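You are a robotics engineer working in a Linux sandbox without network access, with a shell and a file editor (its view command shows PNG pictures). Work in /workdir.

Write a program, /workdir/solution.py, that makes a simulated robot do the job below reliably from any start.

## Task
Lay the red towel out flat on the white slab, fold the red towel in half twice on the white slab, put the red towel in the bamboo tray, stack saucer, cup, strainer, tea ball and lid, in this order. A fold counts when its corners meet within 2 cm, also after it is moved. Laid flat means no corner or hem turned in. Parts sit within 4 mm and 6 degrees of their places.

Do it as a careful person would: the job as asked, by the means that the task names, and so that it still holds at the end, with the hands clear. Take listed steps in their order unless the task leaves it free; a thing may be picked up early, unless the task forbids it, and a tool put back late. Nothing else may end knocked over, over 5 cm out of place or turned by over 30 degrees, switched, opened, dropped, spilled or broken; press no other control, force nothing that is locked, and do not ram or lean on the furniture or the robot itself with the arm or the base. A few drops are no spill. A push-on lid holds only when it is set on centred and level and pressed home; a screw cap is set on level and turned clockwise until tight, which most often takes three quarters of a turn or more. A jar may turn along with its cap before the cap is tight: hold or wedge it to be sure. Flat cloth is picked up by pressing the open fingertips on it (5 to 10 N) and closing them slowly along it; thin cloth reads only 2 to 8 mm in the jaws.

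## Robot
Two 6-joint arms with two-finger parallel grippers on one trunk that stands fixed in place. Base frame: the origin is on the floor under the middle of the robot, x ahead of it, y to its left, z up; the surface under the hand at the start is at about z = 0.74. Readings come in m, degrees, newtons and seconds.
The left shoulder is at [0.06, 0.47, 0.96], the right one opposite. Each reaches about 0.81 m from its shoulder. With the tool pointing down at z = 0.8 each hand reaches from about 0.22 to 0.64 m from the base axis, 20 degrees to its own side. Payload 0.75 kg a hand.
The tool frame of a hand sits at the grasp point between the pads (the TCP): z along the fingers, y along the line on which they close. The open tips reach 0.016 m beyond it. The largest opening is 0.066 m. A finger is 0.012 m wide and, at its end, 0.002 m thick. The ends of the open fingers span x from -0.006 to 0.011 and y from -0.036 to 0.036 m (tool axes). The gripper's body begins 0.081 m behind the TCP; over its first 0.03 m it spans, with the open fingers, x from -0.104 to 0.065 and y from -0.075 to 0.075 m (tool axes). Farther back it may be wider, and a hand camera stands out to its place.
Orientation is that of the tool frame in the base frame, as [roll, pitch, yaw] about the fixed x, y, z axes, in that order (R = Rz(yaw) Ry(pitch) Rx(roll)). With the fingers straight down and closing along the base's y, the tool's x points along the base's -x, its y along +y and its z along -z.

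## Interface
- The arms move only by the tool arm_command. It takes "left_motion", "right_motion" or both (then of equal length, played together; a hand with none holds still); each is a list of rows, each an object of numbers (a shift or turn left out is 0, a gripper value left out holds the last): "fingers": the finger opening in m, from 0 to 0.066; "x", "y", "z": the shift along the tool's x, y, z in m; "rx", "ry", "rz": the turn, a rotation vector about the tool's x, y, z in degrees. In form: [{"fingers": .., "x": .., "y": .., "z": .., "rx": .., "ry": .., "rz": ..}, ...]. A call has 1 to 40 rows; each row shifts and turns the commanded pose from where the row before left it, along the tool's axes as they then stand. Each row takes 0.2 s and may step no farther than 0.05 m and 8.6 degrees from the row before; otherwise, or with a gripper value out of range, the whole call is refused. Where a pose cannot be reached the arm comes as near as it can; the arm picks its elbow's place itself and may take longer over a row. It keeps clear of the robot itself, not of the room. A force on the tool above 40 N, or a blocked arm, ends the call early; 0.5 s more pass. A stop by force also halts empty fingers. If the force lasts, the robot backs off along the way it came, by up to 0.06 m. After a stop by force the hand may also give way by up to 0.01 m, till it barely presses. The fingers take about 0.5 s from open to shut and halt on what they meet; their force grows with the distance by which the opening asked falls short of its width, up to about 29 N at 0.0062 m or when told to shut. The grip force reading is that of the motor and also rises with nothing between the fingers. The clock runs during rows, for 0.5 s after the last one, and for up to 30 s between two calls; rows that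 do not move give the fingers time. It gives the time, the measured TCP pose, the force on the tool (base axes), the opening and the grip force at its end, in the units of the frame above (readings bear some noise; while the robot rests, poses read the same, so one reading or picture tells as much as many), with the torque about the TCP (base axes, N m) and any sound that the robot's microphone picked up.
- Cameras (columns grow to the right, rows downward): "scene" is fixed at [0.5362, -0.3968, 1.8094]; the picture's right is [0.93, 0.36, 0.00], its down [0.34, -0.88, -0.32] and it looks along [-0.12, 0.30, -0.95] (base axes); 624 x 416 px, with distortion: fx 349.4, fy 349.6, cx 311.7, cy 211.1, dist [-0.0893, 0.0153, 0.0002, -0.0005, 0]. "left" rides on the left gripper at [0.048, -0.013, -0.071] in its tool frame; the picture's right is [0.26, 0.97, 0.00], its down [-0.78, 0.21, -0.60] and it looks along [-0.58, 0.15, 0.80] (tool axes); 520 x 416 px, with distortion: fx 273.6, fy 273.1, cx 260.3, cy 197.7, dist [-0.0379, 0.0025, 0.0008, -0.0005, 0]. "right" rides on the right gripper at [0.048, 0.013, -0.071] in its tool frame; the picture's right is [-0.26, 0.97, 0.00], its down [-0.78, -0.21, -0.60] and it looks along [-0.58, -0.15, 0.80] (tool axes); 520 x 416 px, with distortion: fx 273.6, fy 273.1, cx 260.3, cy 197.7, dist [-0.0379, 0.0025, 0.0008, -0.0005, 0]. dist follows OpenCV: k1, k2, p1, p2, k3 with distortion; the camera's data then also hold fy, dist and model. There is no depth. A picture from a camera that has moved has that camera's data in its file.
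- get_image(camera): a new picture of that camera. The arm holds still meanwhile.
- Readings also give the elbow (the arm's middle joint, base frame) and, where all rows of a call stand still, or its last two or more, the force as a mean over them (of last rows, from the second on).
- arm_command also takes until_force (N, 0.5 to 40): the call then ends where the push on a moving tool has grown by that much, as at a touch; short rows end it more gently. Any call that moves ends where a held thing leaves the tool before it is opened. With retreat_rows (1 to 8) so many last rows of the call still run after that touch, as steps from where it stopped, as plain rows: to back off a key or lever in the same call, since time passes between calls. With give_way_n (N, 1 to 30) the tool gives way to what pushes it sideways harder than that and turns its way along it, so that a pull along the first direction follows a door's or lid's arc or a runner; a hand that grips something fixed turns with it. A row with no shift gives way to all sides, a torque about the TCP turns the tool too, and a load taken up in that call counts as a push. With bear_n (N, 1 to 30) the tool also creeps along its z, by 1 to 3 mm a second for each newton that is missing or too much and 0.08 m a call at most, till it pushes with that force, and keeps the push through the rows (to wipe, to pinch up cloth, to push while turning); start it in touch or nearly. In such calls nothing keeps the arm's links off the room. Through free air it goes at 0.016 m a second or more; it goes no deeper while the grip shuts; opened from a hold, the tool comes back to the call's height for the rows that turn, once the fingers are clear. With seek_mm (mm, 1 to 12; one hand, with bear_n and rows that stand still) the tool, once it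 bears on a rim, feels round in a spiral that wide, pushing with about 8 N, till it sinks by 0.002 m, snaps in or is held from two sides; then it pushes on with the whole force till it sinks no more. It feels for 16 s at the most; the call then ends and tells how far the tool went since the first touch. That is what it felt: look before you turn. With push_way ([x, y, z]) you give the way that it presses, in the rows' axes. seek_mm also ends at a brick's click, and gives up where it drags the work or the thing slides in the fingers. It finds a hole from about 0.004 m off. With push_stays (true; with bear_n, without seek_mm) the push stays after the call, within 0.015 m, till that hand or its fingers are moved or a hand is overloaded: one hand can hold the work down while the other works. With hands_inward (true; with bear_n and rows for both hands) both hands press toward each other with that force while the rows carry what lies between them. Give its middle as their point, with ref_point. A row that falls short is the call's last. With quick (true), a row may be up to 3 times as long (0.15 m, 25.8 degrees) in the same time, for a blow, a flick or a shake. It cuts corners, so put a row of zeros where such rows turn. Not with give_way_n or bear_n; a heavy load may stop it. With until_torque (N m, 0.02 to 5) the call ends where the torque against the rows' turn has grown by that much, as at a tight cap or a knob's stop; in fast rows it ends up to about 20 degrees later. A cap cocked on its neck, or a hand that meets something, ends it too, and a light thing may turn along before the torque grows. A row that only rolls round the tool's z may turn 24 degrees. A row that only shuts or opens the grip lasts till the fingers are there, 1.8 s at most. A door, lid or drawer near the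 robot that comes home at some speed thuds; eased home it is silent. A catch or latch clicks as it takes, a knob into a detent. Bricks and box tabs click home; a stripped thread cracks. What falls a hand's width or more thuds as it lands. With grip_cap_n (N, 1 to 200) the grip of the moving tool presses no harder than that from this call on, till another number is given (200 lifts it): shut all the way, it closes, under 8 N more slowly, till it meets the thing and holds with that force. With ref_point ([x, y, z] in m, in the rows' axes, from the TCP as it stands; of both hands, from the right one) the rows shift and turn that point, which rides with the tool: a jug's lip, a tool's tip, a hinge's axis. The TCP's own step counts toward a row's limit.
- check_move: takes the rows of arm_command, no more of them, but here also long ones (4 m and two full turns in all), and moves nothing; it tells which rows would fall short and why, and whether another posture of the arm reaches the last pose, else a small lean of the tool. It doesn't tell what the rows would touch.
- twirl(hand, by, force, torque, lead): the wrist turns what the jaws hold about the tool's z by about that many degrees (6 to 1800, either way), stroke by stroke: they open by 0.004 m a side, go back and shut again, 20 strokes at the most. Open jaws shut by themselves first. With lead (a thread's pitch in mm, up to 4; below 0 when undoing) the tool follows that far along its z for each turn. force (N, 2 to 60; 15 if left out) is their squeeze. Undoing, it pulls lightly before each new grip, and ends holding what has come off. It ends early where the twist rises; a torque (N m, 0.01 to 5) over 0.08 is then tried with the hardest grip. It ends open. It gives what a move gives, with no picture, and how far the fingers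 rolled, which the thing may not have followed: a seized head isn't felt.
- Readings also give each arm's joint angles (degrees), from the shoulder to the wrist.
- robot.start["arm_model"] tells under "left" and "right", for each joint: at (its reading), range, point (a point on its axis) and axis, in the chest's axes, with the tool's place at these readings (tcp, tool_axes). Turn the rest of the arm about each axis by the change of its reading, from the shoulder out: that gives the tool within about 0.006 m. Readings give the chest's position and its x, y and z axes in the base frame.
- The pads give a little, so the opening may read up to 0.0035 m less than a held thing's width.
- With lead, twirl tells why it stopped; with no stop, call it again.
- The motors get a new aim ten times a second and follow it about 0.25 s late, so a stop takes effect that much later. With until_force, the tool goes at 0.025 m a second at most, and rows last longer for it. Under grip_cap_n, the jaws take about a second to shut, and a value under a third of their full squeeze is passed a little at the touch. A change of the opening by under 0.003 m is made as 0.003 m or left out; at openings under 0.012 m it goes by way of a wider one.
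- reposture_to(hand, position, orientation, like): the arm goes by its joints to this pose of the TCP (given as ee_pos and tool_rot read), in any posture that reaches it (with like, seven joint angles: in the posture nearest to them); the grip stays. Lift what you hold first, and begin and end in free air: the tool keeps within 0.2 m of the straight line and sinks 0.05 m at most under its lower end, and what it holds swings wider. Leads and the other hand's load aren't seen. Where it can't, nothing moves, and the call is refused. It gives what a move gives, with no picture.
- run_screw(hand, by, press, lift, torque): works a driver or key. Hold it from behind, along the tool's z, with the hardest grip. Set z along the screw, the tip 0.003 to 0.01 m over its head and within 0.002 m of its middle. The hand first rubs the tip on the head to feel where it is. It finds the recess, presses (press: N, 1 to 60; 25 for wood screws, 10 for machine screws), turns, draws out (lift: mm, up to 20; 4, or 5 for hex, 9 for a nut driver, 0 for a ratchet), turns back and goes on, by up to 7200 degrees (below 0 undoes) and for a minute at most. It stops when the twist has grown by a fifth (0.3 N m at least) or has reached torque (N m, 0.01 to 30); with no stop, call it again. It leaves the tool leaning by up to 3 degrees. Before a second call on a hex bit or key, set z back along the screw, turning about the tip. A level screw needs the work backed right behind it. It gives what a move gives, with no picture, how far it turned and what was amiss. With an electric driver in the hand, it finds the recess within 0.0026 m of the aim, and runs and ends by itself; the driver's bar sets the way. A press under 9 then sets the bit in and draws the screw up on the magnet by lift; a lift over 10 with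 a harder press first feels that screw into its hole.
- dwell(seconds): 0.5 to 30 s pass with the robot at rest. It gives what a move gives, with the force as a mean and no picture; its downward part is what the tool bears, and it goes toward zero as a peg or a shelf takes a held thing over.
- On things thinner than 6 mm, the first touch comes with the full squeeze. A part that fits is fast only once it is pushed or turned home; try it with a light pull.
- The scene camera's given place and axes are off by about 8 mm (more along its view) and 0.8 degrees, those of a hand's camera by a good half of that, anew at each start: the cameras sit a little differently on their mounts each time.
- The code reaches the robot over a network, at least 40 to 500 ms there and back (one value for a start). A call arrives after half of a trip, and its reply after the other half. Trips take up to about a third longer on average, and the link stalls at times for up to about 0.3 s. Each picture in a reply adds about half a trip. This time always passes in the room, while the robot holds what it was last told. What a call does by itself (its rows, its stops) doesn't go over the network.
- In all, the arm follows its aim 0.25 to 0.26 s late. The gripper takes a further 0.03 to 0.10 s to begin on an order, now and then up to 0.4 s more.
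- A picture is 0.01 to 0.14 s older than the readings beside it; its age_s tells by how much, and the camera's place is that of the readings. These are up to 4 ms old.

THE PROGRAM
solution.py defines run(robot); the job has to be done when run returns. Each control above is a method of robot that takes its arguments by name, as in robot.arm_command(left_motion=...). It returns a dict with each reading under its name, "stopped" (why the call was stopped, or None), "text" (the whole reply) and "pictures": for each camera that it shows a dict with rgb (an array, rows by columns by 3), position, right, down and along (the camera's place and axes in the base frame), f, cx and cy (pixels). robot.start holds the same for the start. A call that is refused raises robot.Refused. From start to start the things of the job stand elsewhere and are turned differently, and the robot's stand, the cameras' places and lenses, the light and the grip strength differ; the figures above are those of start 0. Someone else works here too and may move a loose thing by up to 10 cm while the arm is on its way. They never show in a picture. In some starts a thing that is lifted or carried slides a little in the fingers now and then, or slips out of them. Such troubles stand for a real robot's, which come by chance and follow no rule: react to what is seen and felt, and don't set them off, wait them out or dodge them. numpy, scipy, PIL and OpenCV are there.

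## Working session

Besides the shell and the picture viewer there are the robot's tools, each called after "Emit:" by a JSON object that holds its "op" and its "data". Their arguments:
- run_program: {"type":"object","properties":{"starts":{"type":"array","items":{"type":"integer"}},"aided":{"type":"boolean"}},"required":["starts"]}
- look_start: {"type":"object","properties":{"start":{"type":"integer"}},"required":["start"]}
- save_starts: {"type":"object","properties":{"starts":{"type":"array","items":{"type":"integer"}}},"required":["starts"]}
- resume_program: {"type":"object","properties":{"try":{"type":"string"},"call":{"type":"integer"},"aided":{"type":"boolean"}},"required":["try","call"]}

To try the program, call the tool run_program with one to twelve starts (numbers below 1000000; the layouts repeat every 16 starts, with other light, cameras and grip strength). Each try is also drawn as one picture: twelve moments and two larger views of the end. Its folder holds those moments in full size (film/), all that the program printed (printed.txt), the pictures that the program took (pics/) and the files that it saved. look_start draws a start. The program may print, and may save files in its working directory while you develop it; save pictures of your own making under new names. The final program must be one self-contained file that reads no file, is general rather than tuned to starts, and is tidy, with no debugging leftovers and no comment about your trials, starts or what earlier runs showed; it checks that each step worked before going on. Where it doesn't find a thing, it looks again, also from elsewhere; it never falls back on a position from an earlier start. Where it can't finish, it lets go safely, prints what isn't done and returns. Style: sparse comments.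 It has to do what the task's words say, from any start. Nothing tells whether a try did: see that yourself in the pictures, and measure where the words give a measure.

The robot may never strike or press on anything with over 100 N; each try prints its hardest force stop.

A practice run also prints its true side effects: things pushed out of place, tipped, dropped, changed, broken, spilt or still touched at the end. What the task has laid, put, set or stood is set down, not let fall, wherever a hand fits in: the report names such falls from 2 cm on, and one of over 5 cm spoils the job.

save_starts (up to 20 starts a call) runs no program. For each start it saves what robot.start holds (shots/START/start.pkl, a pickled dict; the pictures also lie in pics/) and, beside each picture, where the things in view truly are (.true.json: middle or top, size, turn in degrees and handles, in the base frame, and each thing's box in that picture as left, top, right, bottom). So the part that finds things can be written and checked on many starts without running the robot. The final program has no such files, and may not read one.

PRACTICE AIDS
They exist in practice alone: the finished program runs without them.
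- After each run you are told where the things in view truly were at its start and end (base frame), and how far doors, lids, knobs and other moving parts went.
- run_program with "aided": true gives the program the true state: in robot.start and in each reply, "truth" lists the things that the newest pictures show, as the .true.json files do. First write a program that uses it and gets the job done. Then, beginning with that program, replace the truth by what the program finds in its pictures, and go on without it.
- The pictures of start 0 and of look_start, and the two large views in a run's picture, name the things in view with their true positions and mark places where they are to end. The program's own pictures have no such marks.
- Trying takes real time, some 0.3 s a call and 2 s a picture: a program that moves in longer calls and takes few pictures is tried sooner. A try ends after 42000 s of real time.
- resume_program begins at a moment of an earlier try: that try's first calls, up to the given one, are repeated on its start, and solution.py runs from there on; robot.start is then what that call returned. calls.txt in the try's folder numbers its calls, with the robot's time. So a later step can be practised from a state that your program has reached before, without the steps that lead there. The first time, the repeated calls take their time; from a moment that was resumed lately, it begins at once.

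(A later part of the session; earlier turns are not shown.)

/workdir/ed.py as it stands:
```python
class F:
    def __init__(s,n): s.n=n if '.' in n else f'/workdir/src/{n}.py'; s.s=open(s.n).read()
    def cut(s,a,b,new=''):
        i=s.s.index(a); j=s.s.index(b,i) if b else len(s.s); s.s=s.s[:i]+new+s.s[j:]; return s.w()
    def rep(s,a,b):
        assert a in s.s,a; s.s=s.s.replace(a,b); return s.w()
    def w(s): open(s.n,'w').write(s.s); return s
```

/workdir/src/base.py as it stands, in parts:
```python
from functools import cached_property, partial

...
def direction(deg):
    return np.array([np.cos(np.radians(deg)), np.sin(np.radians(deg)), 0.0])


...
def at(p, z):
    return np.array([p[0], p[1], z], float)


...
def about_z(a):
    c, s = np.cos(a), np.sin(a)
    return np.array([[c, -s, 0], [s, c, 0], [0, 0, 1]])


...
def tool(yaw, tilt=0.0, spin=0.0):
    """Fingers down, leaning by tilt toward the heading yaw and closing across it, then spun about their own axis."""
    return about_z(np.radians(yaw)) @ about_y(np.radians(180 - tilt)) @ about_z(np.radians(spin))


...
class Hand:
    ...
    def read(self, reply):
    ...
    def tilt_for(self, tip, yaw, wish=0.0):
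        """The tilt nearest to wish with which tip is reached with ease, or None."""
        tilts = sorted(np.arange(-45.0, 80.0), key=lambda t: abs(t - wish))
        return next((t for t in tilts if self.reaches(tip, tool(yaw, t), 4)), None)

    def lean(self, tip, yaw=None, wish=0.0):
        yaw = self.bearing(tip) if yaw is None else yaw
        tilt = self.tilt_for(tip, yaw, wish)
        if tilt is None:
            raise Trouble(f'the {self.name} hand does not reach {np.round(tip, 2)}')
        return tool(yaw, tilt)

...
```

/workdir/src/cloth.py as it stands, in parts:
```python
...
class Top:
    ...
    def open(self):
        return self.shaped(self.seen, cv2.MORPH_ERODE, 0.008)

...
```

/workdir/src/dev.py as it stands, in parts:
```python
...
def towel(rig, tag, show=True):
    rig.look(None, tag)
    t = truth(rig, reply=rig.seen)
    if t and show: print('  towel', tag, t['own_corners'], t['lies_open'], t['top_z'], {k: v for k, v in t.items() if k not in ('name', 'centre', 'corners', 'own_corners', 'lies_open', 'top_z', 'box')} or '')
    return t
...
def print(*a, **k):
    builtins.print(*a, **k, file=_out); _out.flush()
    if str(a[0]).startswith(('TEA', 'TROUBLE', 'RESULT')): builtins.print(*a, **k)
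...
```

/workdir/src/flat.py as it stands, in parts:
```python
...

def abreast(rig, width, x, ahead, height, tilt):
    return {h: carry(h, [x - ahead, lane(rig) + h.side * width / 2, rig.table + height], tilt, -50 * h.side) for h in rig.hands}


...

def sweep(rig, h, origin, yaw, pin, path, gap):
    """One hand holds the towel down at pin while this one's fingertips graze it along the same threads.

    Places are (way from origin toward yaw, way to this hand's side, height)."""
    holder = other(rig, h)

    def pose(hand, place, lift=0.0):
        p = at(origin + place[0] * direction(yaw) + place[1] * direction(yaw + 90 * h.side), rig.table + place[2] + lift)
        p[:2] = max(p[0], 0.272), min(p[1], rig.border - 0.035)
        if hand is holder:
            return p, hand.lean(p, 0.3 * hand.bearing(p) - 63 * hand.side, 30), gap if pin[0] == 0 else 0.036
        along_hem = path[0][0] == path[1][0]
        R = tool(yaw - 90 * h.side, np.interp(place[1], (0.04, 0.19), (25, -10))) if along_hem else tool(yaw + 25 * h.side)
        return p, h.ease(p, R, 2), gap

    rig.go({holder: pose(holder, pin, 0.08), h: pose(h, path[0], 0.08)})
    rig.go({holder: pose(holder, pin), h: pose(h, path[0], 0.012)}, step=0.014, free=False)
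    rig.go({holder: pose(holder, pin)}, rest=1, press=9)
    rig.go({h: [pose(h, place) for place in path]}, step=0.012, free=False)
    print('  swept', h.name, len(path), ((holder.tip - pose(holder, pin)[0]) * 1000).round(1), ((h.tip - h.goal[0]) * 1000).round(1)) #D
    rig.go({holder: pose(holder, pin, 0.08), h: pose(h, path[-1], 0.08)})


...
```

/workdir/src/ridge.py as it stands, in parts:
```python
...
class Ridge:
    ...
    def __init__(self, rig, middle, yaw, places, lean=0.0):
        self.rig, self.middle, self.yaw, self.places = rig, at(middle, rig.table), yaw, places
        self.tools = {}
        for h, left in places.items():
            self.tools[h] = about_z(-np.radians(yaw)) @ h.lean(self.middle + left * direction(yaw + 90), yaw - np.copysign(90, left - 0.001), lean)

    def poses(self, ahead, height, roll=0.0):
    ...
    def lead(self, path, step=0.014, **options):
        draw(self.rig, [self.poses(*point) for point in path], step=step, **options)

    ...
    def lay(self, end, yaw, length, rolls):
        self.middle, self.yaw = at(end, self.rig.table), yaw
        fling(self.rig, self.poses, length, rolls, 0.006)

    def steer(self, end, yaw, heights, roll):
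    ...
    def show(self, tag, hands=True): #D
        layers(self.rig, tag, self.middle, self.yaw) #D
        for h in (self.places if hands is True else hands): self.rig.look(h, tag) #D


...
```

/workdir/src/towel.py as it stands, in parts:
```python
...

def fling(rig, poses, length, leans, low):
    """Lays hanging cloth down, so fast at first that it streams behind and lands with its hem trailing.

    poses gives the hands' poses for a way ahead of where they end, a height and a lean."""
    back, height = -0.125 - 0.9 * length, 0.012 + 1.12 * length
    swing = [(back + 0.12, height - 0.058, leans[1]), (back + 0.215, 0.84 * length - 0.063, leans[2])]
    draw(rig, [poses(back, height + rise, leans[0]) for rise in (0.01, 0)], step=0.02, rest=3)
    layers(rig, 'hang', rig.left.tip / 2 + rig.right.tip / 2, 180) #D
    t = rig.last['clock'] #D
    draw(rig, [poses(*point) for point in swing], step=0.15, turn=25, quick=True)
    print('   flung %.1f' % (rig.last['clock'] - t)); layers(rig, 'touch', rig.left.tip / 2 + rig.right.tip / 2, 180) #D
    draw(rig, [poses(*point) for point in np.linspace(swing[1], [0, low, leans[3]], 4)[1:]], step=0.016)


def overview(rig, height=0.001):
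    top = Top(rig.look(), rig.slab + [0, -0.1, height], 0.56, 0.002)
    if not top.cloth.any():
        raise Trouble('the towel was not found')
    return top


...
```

View /workdir/v/m.png

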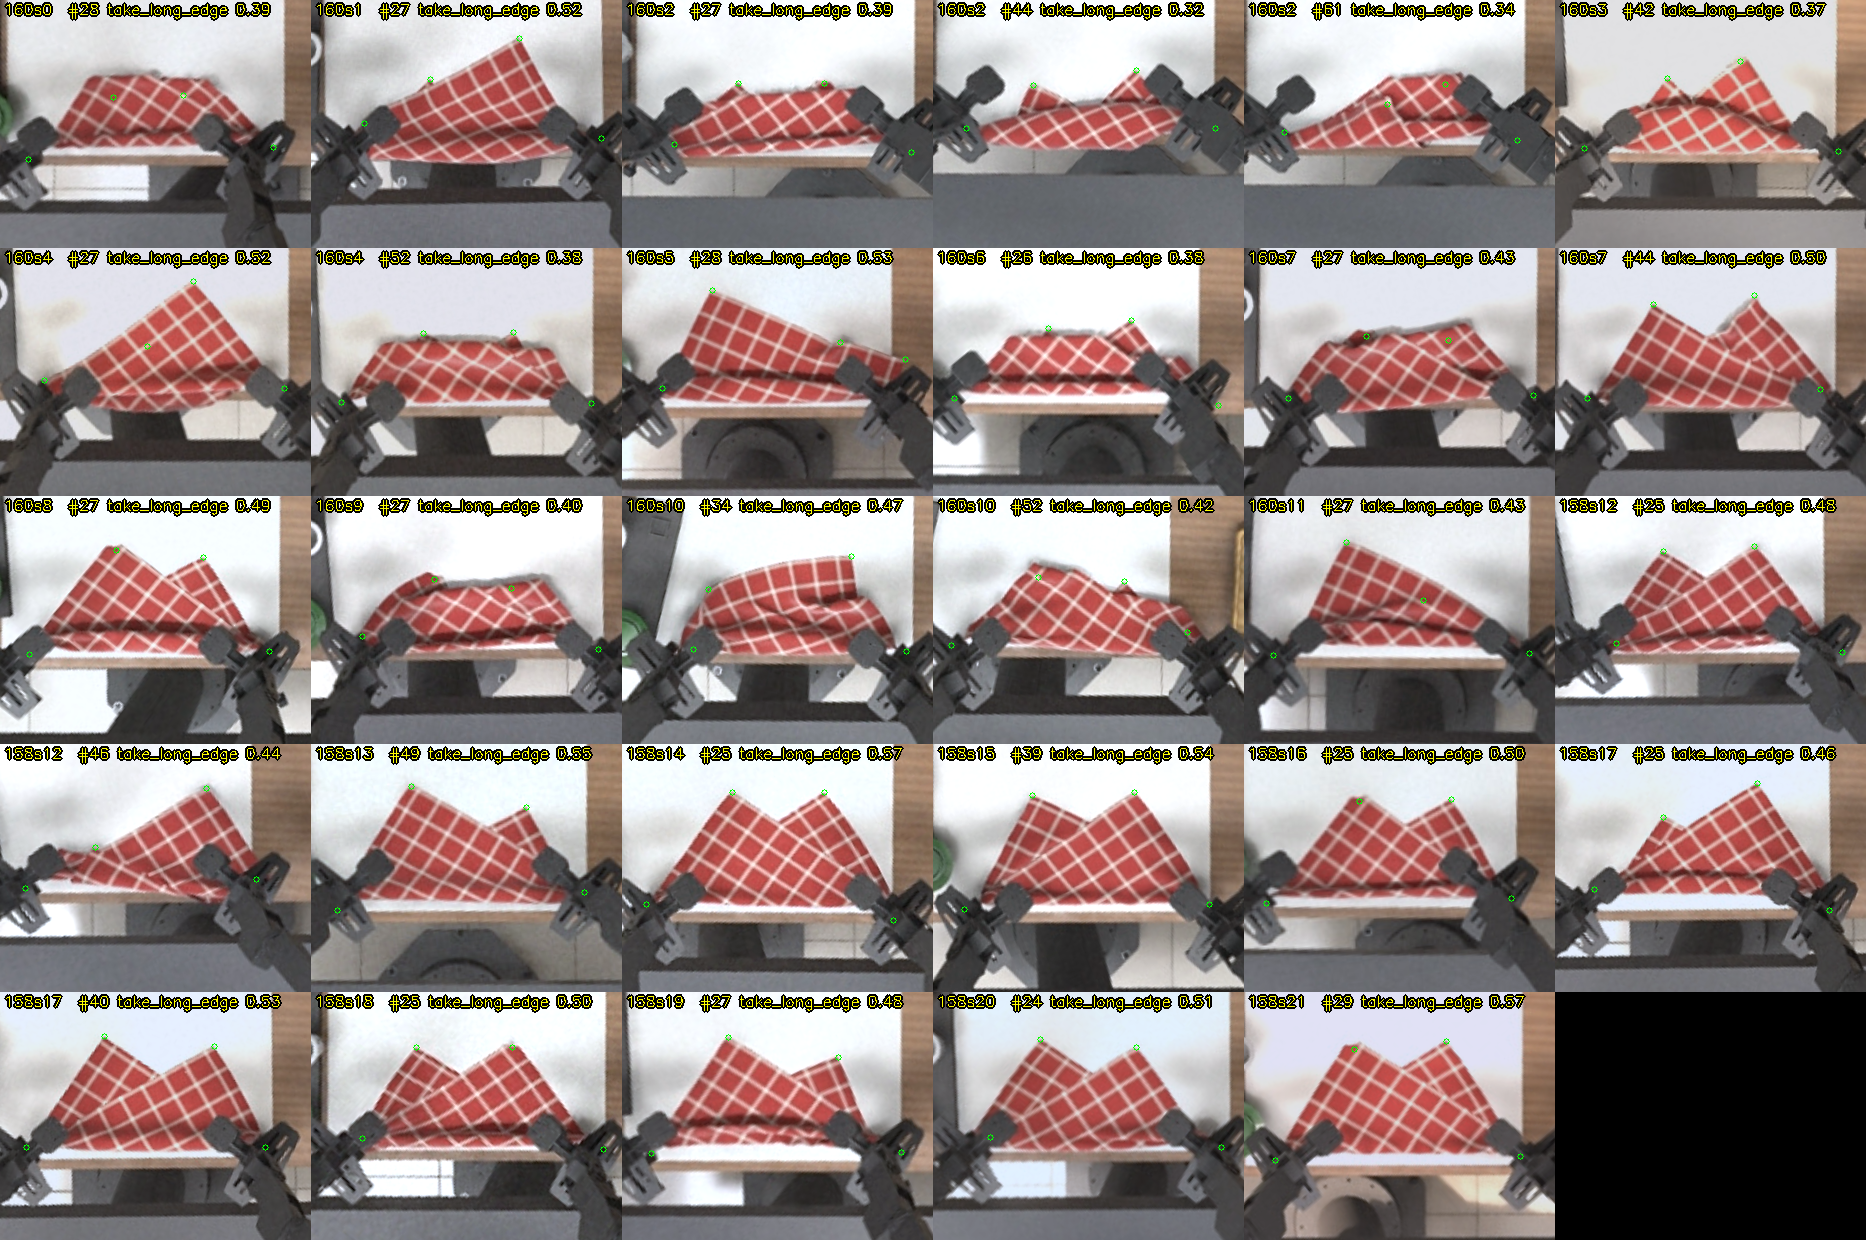

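```bash
cd /workdir && python3 - <<'E'
from ed import F
old=open('old/flat_158.py').read()
f=F('flat')
s=open('src/flat.py').read()
a,b=s.index('def abreast'),s.index('def sweep(')
s=s[:a]+old[old.index('def abreast'):old.index('def sweep(')]+s[b:]
open('src/flat.py','w').write(s)
s=open('src/towel.py').read()
s=s[:s.index('def fling')]+s[s.index('def overview'):]
open('src/towel.py','w').write(s)
f=F('ridge')
f.rep("""        self.middle, self.yaw = at(end, self.rig.table), yaw
        fling(self.rig, self.poses, length, rolls, 0.006)
""",'''        """Lays the hanging cloth down, so fast at first that it streams behind and lands with its hems trailing."""
        self.middle, self.yaw = at(end, self.rig.table), yaw
        back, height = -0.125 - 0.9 * length, 0.012 + 1.12 * length
        swing = [(back + 0.12, height - 0.058, rolls[1]), (back + 0.215, 0.84 * length - 0.063, rolls[2])]
        self.lead([(back, height + rise, rolls[0]) for rise in (0.01, 0)], 0.02, rest=3)
        self.show('hang', []); t = self.rig.last['clock'] #D
        self.lead(swing, 0.15, turn=25, quick=True)
        print('   flung %.1f' % (self.rig.last['clock'] - t)); self.show('touch', []) #D
        self.lead(np.linspace(swing[1], [0, 0.006, rolls[3]], 4)[1:], 0.016)
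''')
f.rep("""            self.tools[h] = about_z(-np.radians(yaw)) @ h.lean(self.middle + left * direction(yaw + 90), yaw - np.copysign(90, left - 0.001), lean)
""","""            inward = -np.copysign(90, left - 0.001)
            tilt = h.tilt_for(self.middle + left * direction(yaw + 90), yaw + inward, lean)
            self.tools[h] = tool(inward, 20 if tilt is None else tilt)
""")
F('base').rep("from functools import cached_property, partial","from functools import cached_property")
E
grep -n partial src/{base,cam,calib,cloth,towel,ridge,flat,tray,fold,main,parts,tea}.py
cat src/calib.py src/cloth.py
```

```text
def robust_fit(misses, z, scale, rounds=2):
    """Gauss-Newton on misses(z) with outliers played down; z is in units of its prior spread."""
    for _ in range(rounds):
        r = misses(z)
        J = np.array([(misses(z + 1e-3 * e) - r) / 1e-3 for e in np.eye(len(z))]).T
        w = 1 / (scale ** 2 + r ** 2)
        z = z - np.linalg.solve(J.T @ (J * w[:, None]) + np.eye(len(z)), J.T @ (w * r) + z)
    return z


def some(indices, most):
    return indices[np.linspace(0, len(indices) - 1, min(len(indices), most)).astype(int)]


def finger_lines():
    """Outline of the open fingers' ends in tool axes, as the hand camera sees it."""
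    lines = [((14.0, 14.7, -14.0), (7.9, 1.9, 16.0)), ((8.35, 0, 15.8), (-2.2, 0, 15.9)), ((-2.2, 0, 15.9), (-11.9, 2.7, -14.0))]
    return [[(np.array(p) / 1000 + [0, OPEN / 2, 0]) * [1, side, 1] for p in line[::side]] for side in (-1, 1) for line in lines]


def calibrate(rig, scene, shots):
    """Fits joint offsets, camera mounts and the slab's place to the slab's edges and the fingers' outline."""
    found = find_slab(scene, rig.table)
    if found is None:
        raise Trouble('the white slab was not found')
    arm = np.r_[0.015, 0.008, 0.008, 0.035, 0.02, 0.05, [0.007] * 3, [0.006] * 3, 0.3, [0.003] * 3]
    prior = np.r_[0.03, 0.03, 0.03, 0.01, 0.0005, 0.0005, [0.01] * 3, [0.015] * 3, 0.3, arm, arm]
    own = {rig.left: slice(13, 29), rig.right: slice(29, 45)}
    mounts, outlines = {}, {}
    for h in rig.hands:
        view, q = next((v, q) for v, q in shots if v.hand is h)
        _, _, tcp, R = h.links(q)
        mounts[h] = (R.T @ (view.p - tcp), R.T @ view.R)
        backdrop = np.max([v.rgb.max(2) for v, _ in shots if v.hand is h], 0).astype(np.float32)
        points, normals = edge_points(cv2.GaussianBlur(backdrop, (0, 0), 1.0), 15)
        outlines[h] = (view, view.sights(points), -normals)
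    sources = [(v, q, (v, v.sights(e[0]), e[1])) for v, q in [(scene, None)] + shots for e in [slab_edges(v)]]

    def mount(x, h):
        return mounts[h][0] + x[own[h]][6:9], turned(x[own[h]][9:12]) @ mounts[h][1]

    def corners(x):
        return rectangle(found[0] + x[:2], found[1] + x[2], SLAB + x[4:6], rig.table + x[3])

    def cases(x):
        """Camera place and axes, the edge shift of its optics, the lines it sees and its edge points."""
        c = corners(x)
        sides = list(zip(c, np.roll(c, -1, 0)))
        for view, q, edges in sources:
            if q is None:
                yield view.p + x[6:9], turned(x[9:12]) @ view.R, x[12], sides, edges
            else:
                y, (p, R) = x[own[view.hand]], mount(x, view.hand)
                _, _, tcp, Rt = view.hand.links(q + y[:6])
                yield tcp + y[13:] + Rt @ p, Rt @ R, y[12], sides, edges
        for h in rig.hands:
            yield *mount(x, h), 0.0, FINGER, outlines[h]

    z = np.zeros(len(prior))
    for gate, scale in ((45, 10), (25, 5), (12, 2), (5, 1), (2.5, 0.6), (1.5, 0.5)):
        picks = []
        for k, (p, R, _, lines, (view, sights, normals)) in enumerate(cases(z * prior)):
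            picks.append([])
            for j, (a, b) in enumerate(lines):
                miss, normal = off_line(p, R, sights, a, b)
                rays = sights @ R.T
                across = np.cross(rays, np.cross(b - a, a - p))
                along = (across @ (p - a)) / (across @ (b - a) + 1e-12)
                fits = np.nonzero((np.abs(miss) * view.f < gate) & (normals @ normal > 0.95) & (along > 0.04) & (along < 0.96))[0]
                if len(fits) >= 8 and (k < len(sources) or gate < 20):
                    picks[-1].append((j, sights[some(fits, 20 if k < len(sources) else 8)]))

        def misses(z):
            return np.concatenate([off_line(p, R, sights, *lines[j])[0] * edges[0].f - shift
                                   for (p, R, shift, lines, edges), pick in zip(cases(z * prior), picks) for j, sights in pick])

        z = robust_fit(misses, z, scale)
    x, left = z * prior, misses(z)
    for h in rig.hands:
        seen = sum(len(pick) for (v, _, _), pick in zip(sources, picks) if v.hand is h)
        if seen < 10 or np.median(np.abs(left)) > 0.5:
            raise Trouble('the cameras could not be matched to the slab')
    for h in rig.hands:
        h.offset, h.shift, h.mount = x[own[h]][:6], x[own[h]][13:], mount(x, h)
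    for h in (None, *rig.hands):
        views = [v for v, _, _ in sources if v.hand is h]
        whites = [sample(v.rgb.astype(np.float32), points + 5 * normals) for v in views for points, normals in [slab_edges(v)]]
        rig.white[h] = np.median(np.concatenate(whites), 0)
    for h in rig.hands:
        dark = np.max([v.rgb.max(2) for v, _ in shots if v.hand is h], 0) < 0.5 * rig.white[h].max()
        parts = ndimage.label(dark)[0]
        h.fingers = ndimage.binary_dilation(ndimage.binary_fill_holes(np.isin(parts, parts[-1]) & dark), iterations=4)
    rig.scene = (scene.p + x[6:9], turned(x[9:12]) @ scene.R)
    scene.p, scene.R = rig.scene
    rig.slab, rig.slab_yaw = corners(x).mean(0), found[1] + x[2]
    rig.table = rig.slab[2]
    rig.report = (x, left, [len(p) for p in picks]) #D


FINGER = finger_lines()
SURVEY = [(0.26, 0.22, 1.08, -20, 0), (0.52, 0.24, 1.02, -125, 0), (0.33, 0.17, 0.93, -45, 0),
          (0.36, 0.30, 1.03, -50, -18), (0.42, 0.15, 1.0, -80, 25), (0.27, 0.20, 1.0, 15, 0)]


def park(rig, hands=None):
    goals = {h: ([0.27, 0.5 * h.side, 1.03], tool(0), OPEN) for h in hands or rig.hands}
    if any(np.linalg.norm(h.tip - goal[0]) > 0.03 for h, goal in goals.items()):
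        rig.go(goals)


def survey(rig):
    park(rig)
    scene, shots = rig.look(), []
    for x, y, z, yaw, tilt in SURVEY:
        rig.go({h: ([x, y * h.side, z], tool(yaw * h.side, tilt)) for h in rig.hands}, rest=1)
        shots += [(rig.look(h), h.q) for h in rig.hands]
    calibrate(rig, scene, shots)
    return scene, shots


# ---------------------------------------------------------------- seeing the towel

LONG, SHORT = 0.39, 0.27


def redness(rgb):
    r, g, b = np.moveaxis(rgb, -1, 0)
    return (r - g - 1.35 * np.maximum(g - b, 0)) / (r + 0.08)


class Top:
    """What a view shows of a level square, as seen from above: rows run along x, columns along y."""

    def __init__(self, view, centre, half, step):
        self.view, self.step, self.origin = view, step, np.asarray(centre, float) - [half, half, 0]
        n = int(2 * half / step)
        pixels = view.pixels(self.places(np.stack(np.meshgrid(np.arange(n), np.arange(n)), -1))).astype(np.float32)
        self.rgb = cv2.remap(view.rgb, pixels, None, cv2.INTER_LINEAR).astype(np.float32) / view.white
        self.seen = cv2.remap(view.clear, pixels, None, cv2.INTER_NEAREST) > 0

    @cached_property
    def open(self):
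        return self.shaped(self.seen, cv2.MORPH_ERODE, 0.008)

    @cached_property
    def red(self):
        return redness(self.rgb)

    @cached_property
    def cloth(self):
        pink = self.shaped((self.red > 0.075) & (self.rgb[..., 0] - self.rgb[..., 1] > 0.03) & self.seen, cv2.MORPH_OPEN, 0.002)
        red = self.shaped(pink & (self.red > 0.3), cv2.MORPH_OPEN, 0.004)
        return ndimage.binary_fill_holes(ndimage.binary_propagation(red, mask=self.shaped(pink, cv2.MORPH_CLOSE, 0.012)))

    @cached_property
    def points(self):
        return self.places(np.argwhere(self.cloth)[:, ::-1])

    @cached_property
    def rim(self):
        """Points of the cloth's outline where it is in plain view, and the ways into the cloth from them."""
        pieces = [np.zeros((2, 0, 3))]
        for line in self.outlines():
            inward = np.cross(UP, np.roll(line, -5, 0) - np.roll(line, 5, 0)) / 0.01
            pieces.append(np.array([line, inward])[:, self.value(self.open, line) > 0.99])
        return np.concatenate(pieces, 1)

    def shaped(self, mask, how, width):
        n = int(width / self.step) | 1
        disc = cv2.getStructuringElement(cv2.MORPH_ELLIPSE, (n, n))
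        return cv2.morphologyEx(mask.astype(np.uint8), how, disc, borderType=cv2.BORDER_CONSTANT, borderValue=0) > 0

    def places(self, pixels):
        pixels = np.asarray(pixels, float)
        return self.origin + self.step * np.stack([pixels[..., 1], pixels[..., 0], 0 * pixels[..., 0]], -1)

    def pixels(self, places):
        return (np.asarray(places, float) - self.origin)[..., 1::-1] / self.step

    def value(self, image, places):
        return sample(image.astype(np.float32), self.pixels(places))

    def outlines(self):
        """Of each piece of cloth, counter-clockwise, a point a millimetre."""
        for line in cv2.findContours(self.cloth.astype(np.uint8), cv2.RETR_EXTERNAL, cv2.CHAIN_APPROX_NONE)[0]:
            if cv2.contourArea(line) * self.step ** 2 > 5e-4:
                line = self.places(ndimage.gaussian_filter1d(line[:, 0].astype(float), 0.8, axis=0, mode='wrap'))
                line = np.r_[line, line[:1]]
                way = np.r_[0, np.cumsum(np.linalg.norm(np.diff(line, axis=0), axis=1))]
                yield np.array([np.interp(np.arange(0, way[-1], 0.001), way, k) for k in line.T]).T

    def grain(self, places):
        """Heading of the stripes there, up to a quarter turn, and how clear it is."""
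        smooth = cv2.GaussianBlur(self.red, (0, 0), 0.0008 / self.step)
        slope = self.value(cv2.Sobel(smooth, -1, 0, 1), places) + 1j * self.value(cv2.Sobel(smooth, -1, 1, 0), places)
        total = np.sum(slope ** 4 / (np.abs(slope) ** 2 + 1e-9))
        return np.degrees(np.angle(total)) / 4, abs(total) / (np.sum(np.abs(slope) ** 2) + 1e-9)


def angles_of(line, span):
    """The inner angle at each point of an outline, between the points that many before and after it."""
    ahead, behind = np.roll(line, -span, 0) - line, np.roll(line, span, 0) - line
    return np.degrees(np.arctan2(np.cross(ahead, behind)[:, 2], np.sum(ahead * behind, 1))) % 360


def straight(points):
    """Middle and direction of the line through the points, and how far they stray from it."""
    middle = points.mean(0)
    way = np.linalg.svd(points - middle)[2][0]
    way *= np.sign(way @ (points[-1] - points[0]))
    return middle, way, float(np.sqrt(np.mean(np.cross(points - middle, way)[:, 2] ** 2)))


class Corner:
    """Where two straight edges of the outline meet. flaw is under 1 for a corner of the towel; ear is how much of its tip is missing."""

    def __init__(self, top, line, k):
        legs = [line[(k + s * np.arange(16, 46)) % len(line)] for s in (1, -1)]
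        legs = [leg[top.value(top.open, leg) > 0.99] for leg in legs]
        self.flaw, self.point = np.inf, line[k]
        if min(map(len, legs)) < 12:
            return
        (p, a, bent_a), (q, b, bent_b) = map(straight, legs)
        self.point = p + a * np.cross(q - p, b)[2] / (np.cross(a, b)[2] + 1e-9)
        self.edges, self.inward = (a, b), unit(a + b)
        self.ear = float(np.linalg.norm(line - self.point, axis=1).min())
        steps = np.arange(0.008, 0.05, 0.001)
        inside = self.point + steps[:, None, None] * a + steps[:, None] * b
        grain, clear = top.grain(inside[top.value(top.cloth & top.open, inside) > 0.99])
        self.flaws = np.array([abs(np.degrees(np.arccos(np.clip(a @ b, -1, 1))) - 90) / 20, max(bent_a, bent_b) / 0.002, self.ear / 0.022,
                               abs(wrap(grain - heading(self.inward) - 45, 90)) / 14, (1 - clear) / 0.7])
        self.flaw = float(self.flaws.max() + 0.1 * self.flaws.sum()) / 1.3


def find_corners(top):
    found = []
    for line in top.outlines():
        angle = angles_of(line, 28)
        peaks = (angle < 135) & (angle == ndimage.minimum_filter1d(angle, 35, mode='wrap')) & (top.value(top.open, line) > 0.99)
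        found += [Corner(top, line, k) for k in np.nonzero(peaks)[0]]
    return sorted((c for c in found if c.flaw < 3), key=lambda c: c.flaw)


def box_of(top):
    """Corners of the least rectangle round the cloth, counter-clockwise."""
    box = np.array([at(p, top.origin[2]) for p in cv2.boxPoints(cv2.minAreaRect(top.points[:, :2].astype(np.float32)))])
    return box if np.cross(box[1] - box[0], box[2] - box[1])[2] > 0 else box[::-1]


class Sheet:
    """The cloth as a four-cornered shape of this size (across, along the heading about yaw).

    Corners run counter-clockwise from the far left one, and each side follows its corner.
    lack is what each side falls short of its length, waist the same between the sides (along, across); depth runs through the middle."""

    def __init__(self, top, size=(LONG, SHORT), yaw=0.0):
        line, box = max(top.outlines(), key=len), box_of(top)
        self.share = len(top.points) * top.step ** 2 / np.prod(size)
        self.yaw = yaw + wrap(heading(box[1] - box[0]) - yaw, 90)
        ends = [int(np.argmax(line @ direction(self.yaw + turn))) for turn in (45, 135, 225, 315)]
        sides = [np.roll(line, -a, 0)[:(b - a) % len(line) + 1] - line[a] for a, b in zip(ends, np.roll(ends, -1))]
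        self.corners, self.angles = line[ends], ndimage.minimum_filter1d(angles_of(line, 20), 9, mode='wrap')[ends]
        self.lack = np.tile(size[::-1], 2) - [np.linalg.norm(side[-1]) for side in sides]
        self.dents = np.array([np.abs(np.cross(side, unit(side[-1]))[:, 2]).max() for side in sides])
        self.lines = [straight(start + side[len(side) // 6:len(side) - len(side) // 6])[:2] for start, side in zip(self.corners, sides)]
        self.waist = [size[1 - k] - abs((self.lines[1 - k][0] - self.lines[3 - k][0]) @ direction(self.yaw + 90 * k)) for k in (0, 1)]
        far = line - self.lines[3][0]
        self.depth = np.cross(self.lines[3][1], far)[np.abs(far @ self.lines[3][1]) < 0.03, 2].max(initial=0)
        k = int(size[0] > size[1])
        self.yaw = yaw + wrap(heading(self.lines[k][1] - self.lines[k + 2][1]) - yaw, 90)
        self.middle = at(sum((self.lines[1 - k][0] + self.lines[3 - k][0]) @ way / 2 * way for k in (0, 1) for way in [direction(self.yaw + 90 * k)]), line[0, 2])
        along, across = (line @ about_z(np.radians(self.yaw))).T[:2]
        self.excess = np.array([[np.ptp(a[np.abs(b - spot) < 0.008]) - length for spot in np.linspace(b.max() - 0.022, b.min() + 0.022, 4)]
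                                for a, b, length in ((along, across, size[1]), (across, along, size[0]))])
        print('   sheet %.3f yaw %.0f' % (self.share, self.yaw), self.angles.round(), (self.lack * 1000).round(), (self.dents * 1000).round(), (np.array(self.waist) * 1000).round(), round(self.depth * 1000)) #D


def edge_between(left, right):
    """Middle, heading into the cloth and width."""
    return (left + right) / 2, heading(left - right) - 90, dist(left, right)
```

```bash
cd /workdir && cat src/parts.py
```

```text
# ---------------------------------------------------------------- seeing the tea things

BOARD_TOP = 0.01
ROUND = np.array([direction(a) for a in range(0, 360, 6)])


class Part:
    """A round thing. Its rings are (radius, height over the foot, thickness, side on which green lies: 1 inside, -1 outside, 0 any).

    grip is (width, height, how far the fingertips go past it, force); seat is the foot's height over that of the part it stands in."""

    def __init__(self, name, radius, height, rings, grip=None, base=None, seat=0.0):
        self.name, self.radius, self.height, self.rings = name, radius, height, np.array(rings)
        self.grip, self.base, self.seat = grip, base, seat
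        self.foot, self.axis = None, UP


def tea_set():
    saucer = Part('saucer', 0.051, 0.0145, [(0.0504, 0.0145, 0.003, 1), (0.0272, 0.012, 0, 0)])
    cup = Part('cup', 0.031, 0.066, [(0.0273, 0.066, 0, -1), (0.031, 0.066, 0, 0)], (0.062, 0.06, 0.012, 22), saucer, 0.005)
    strainer = Part('strainer', 0.0314, 0.043, [(0.0314, 0.043, 0.002, 0), (0.0231, 0.043, 0, 0)], (0.0628, 0.042, 0.006, 12), cup, 0.0255)
    ball = Part('tea ball', 0.013, 0.026, [(0.0123, 0.0113, 0, 0)], (0.026, 0.0113, 0.002, 6), strainer, 0.002)
    lid = Part('lid', 0.032, 0.033, [(0.0322, 0.01, 0.003, 0), (0.0083, 0.031, 0, 0)], (0.017, 0.024, 0.007, 22), strainer, 0.036)
    return saucer, cup, strainer, ball, lid


PARTS = SAUCER, CUP, STRAINER, BALL, LID = tea_set()


def greenness(rgb):
    r, g, b = np.moveaxis(rgb, -1, 0)
    return (g - np.maximum(r, b)) / (g + 0.1)


def likeness(top, part):
    """How much the surroundings of each point look like this part from above, and how much of them is seen."""
    def mean(image, inner, outer):
        r = np.hypot(*np.mgrid[-32:33, -32:33]) * top.step
        kernel = ((r >= inner) & (r <= outer)).astype(np.float32)
        total, area = (cv2.filter2D((m * top.seen).astype(np.float32), -1, kernel / kernel.sum(), borderType=cv2.BORDER_CONSTANT) for m in (image, 1))
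        return np.maximum(total, 0) / np.maximum(area, 0.2)

    rgb = cv2.GaussianBlur(top.rgb, (0, 0), 0.6)
    green, light = np.clip(greenness(rgb) / 0.1, 0, 1), rgb.max(2)
    grey = np.clip((0.25 - np.ptp(rgb, axis=2) / (light + 0.05)) / 0.1, 0, 1)
    slopes = [cv2.Sobel(np.log(rgb + 0.1), -1, *k) for k in ((1, 0), (0, 1))]
    edge = np.clip(np.sqrt(np.sum(np.square(slopes), (0, 3))) / 1.2, 0, 1)
    r = part.radius
    if part is CUP:
        score = mean(green, 0.027, 0.031) * mean((1 - green) * np.clip(light / 0.4, 0, 1), 0, 0.024)
    elif part is STRAINER:
        score = mean(grey, 0, r - 0.002) * mean(edge, r - 0.002, r + 0.002) * (1 - 0.8 * mean(edge, r + 0.007, r + 0.012)) * mean(edge, 0.012, 0.025) ** 0.5
    elif part is BALL:
        brown = np.clip(((rgb[..., 0] - rgb[..., 2]) / (light + 0.05) - 0.12) / 0.12, 0, 1) * (1 - green)
        score = mean(brown, 0, r - 0.002) * mean(edge, r - 0.002, r + 0.002) ** 0.5 * (1 - mean(np.clip(light / 0.8, 0, 1), r + 0.003, r + 0.012)) \
            * (1 - 0.7 * mean(brown, r + 0.003, r + 0.012))
    else:
        score = mean(green, 0, r - 0.002) - mean(green, r + 0.003, r + 0.01)
    return score, mean(1, 0, r) * cv2.blur(top.seen.astype(np.float32), (int(2 * r / top.step),) * 2) ** 2


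def spot(views, part, centre, feet, taken=(), half=0.3):
    """The likeliest place of this part's foot, clear of the taken (place, radius), and its score."""
    best = (None, 0.0)
    for z in feet:
        tops = [Top(v, at(centre, z + part.rings[0, 1]), half, 0.002) for v in views]
        scores, weights = np.array([likeness(top, part) for top in tops]).swapaxes(0, 1)
        score = (scores * weights).sum(0) / (weights.sum(0) + 0.1)
        places = tops[0].places(np.stack(np.meshgrid(*[np.arange(len(score))] * 2), -1))
        for p, r in taken:
            score[np.linalg.norm(places[..., :2] - p[:2], axis=2) < 0.8 * (r + part.radius)] = 0
        if score.max() > best[1]:
            best = (at(places.reshape(-1, 3)[score.argmax()], z), float(score.max()))
    return best


def upright(axis):
    """The least turn that takes z to axis."""
    normal = np.cross(UP, axis)
    return turned(unit(normal) * np.arctan2(np.linalg.norm(normal), axis[2]))


def ring_pixels(view, part, foot, axis, wider=0.0):
    """Where the rings show, for one foot or many."""
    toward = view.p - np.reshape(foot, (-1, 3)).mean(0)
    if part is BALL:
        return view.pixels((foot + part.rings[0, 1] * UP)[..., None, :] + (part.rings[0, 0] + wider) * ROUND @ upright(unit(toward - part.rings[0, 1] * UP)).T)
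    out = ROUND @ upright(axis).T
    points = [(r + wider) * out + (z - thick * (out @ toward > r))[:, None] * axis for r, z, thick, _ in part.rings]
    return view.pixels(foot[..., None, :] + np.concatenate(points))


def fit_rings(views, part, foot, axis=UP, reach=0.012, rise=0.003, lean=1.0):
    """Foot and axis for which the rings lie on edges, and the share of them that does (nan if they are out of sight).

    reach, rise and lean (degrees) tell how far off the first guess may be."""
    kinds = np.repeat(part.rings[:, 3], 60)

    def pose(z):
        return foot + z[:3] * [reach, reach, rise], turned(upright(axis) @ [*z[3:] * np.radians(lean), 0]) @ axis

    def strength(image, pixels, normals):
        step = sample(image, pixels - normals) - sample(image, pixels + normals)
        return np.where(kinds, np.maximum(2 * kinds * step[..., 3], 0), np.linalg.norm(step[..., :3], axis=-1))

    def normals_at(view, z):
        pixels = ring_pixels(view, part, *pose(z))
        along = (np.roll(pixels.reshape(-1, 60, 2), 1, 1) - np.roll(pixels.reshape(-1, 60, 2), -1, 1)).reshape(-1, 2)
        normals = along[:, ::-1] * [1, -1] / (np.linalg.norm(along, axis=1)[:, None] + 1e-9)
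        return pixels, normals * np.sign(np.sum(normals * (ring_pixels(view, part, *pose(z), 0.001) - pixels), 1))[:, None]

    def shown(view, pixels):
        return view.within(pixels, 3) & (sample(view.clear, pixels) > 0)

    images = []
    for view in views:
        rgb = cv2.GaussianBlur(view.rgb.astype(np.float32), (0, 0), 1.2) / view.white
        images.append(np.dstack([np.log(rgb + 0.1), greenness(rgb)]))
    pixel = min(np.linalg.norm(foot + part.height * UP - v.p) / v.f for v in views)
    steps = np.linspace(-1, 1, 2 * int(reach / pixel / 2) + 3)
    grid = np.array([(x, y, 0) for x in steps for y in steps])
    votes = np.zeros(len(grid))
    for view, image in zip(views, images):
        pixels = ring_pixels(view, part, foot + grid * reach, axis)
        votes += (np.sqrt(np.minimum(strength(image, pixels, 2 * normals_at(view, np.zeros(5))[1]), 0.8)) * shown(view, pixels)).sum(1)
    z = np.r_[grid[votes.argmax()], 0, 0]
    for gate in (8, 5, 4) if part is BALL else (8, 5, 3, 2):
        found = []
        for view, image in zip(views, images):
            pixels, normals = normals_at(view, z)
            offsets = np.arange(-gate, gate + 0.1, 0.5)
            profile = strength(image, pixels + offsets[:, None, None] * normals, normals)
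            k = np.clip(np.argmax(profile * (1 - 0.4 * (offsets[:, None] / gate) ** 2), 0), 1, len(offsets) - 2)
            before, peak, after = (profile[k + d, np.arange(len(k))] for d in (-1, 0, 1))
            shift = np.clip(0.5 * (before - after) / np.minimum(before - 2 * peak + after, -1e-6), -2, 2)
            edges = pixels + (offsets[k] + 0.5 * shift)[:, None] * normals
            seen = shown(view, pixels + gate * normals) & shown(view, pixels - gate * normals)
            found.append((view, edges, normals, seen, seen & (peak > 0.05) & (np.abs(shift) < 2)))

        def misses(z):
            return np.concatenate([np.sum((ring_pixels(view, part, *pose(z)) - edges) * normals, 1)[keep] for view, edges, normals, _, keep in found])

        if sum(f[3][:60].sum() for f in found) < 12:
            return foot, axis, np.nan
        if not any(f[4].any() for f in found):
            return foot, axis, 0.0
        z = robust_fit(misses, z, max(gate / 3, 1.0), 3)
    on = [keep & (np.abs(np.sum((ring_pixels(view, part, *pose(z)) - edges) * normals, 1)) < 0.65 * gate) for view, edges, normals, _, keep in found]
    seen = np.sum([f[3] for f in found], 0).reshape(-1, 60).sum(1)
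    weights = np.array([3, 1])[:len(seen)]
    return *pose(z), float(np.sum(on, 0).reshape(-1, 60).sum(1) @ weights / (seen @ weights))


def measure(views, part, guess, levels, reach=0.012):
    """Foot, axis and support of a part near guess: level at one of these heights, the likeliest first, or leaning on something."""
    fits = [(*fit[:2], fit[2] - 0.04 * (k > 0)) for k, z in enumerate(levels) for fit in [fit_rings(views, part, at(guess, z), UP, reach, 0.0004, 0.4)]]
    if part is not BALL and not any(fit[2] > (0.85 if part is LID else 0.7) for fit in fits):
        axes = [UP] + [turned(0.3 * direction(a)) @ UP for a in range(0, 360, 60)]
        fits += [(*fit[:2], fit[2] - 0.1) for axis in axes for fit in [fit_rings(views, part, guess + 0.003 * UP, axis, reach, 0.005, 8.0)]]
    return max(fits, key=lambda fit: np.nan_to_num(fit[2]))


def on_board(view, foot):
    top = Top(view, foot, 0.035, 0.002)
    r, _, b = np.moveaxis(top.rgb, -1, 0)
    ring = foot + np.concatenate([0.022 * ROUND, 0.03 * ROUND])
    return top.value((r < 0.6) & (r - b < 0.2 * r + 0.01) & top.seen, ring).sum() > 0.4 * top.value(top.seen, ring).sum()


def ball_in(view, floor):
    """The tea ball's foot on the strainer's floor, or None."""
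    top = Top(view, floor + BALL.rings[0, 1] * UP, 0.025, 0.0005)
    r, _, b = np.moveaxis(cv2.GaussianBlur(top.rgb, (0, 0), 1.5), -1, 0)
    brown = (r - b) / (r + 0.05)
    if top.value(brown, floor + 0.003 * ROUND).mean() < 0.065:
        return None
    spots = floor + np.concatenate([k * ROUND for k in np.arange(0, 0.008, 0.0005)])
    inner, outer = (top.value(brown, spots[:, None] + k * ROUND) for k in (0.012, 0.0145))
    return spots[np.argmax(np.sqrt(np.maximum(inner - outer, 0)).mean(1))]
```

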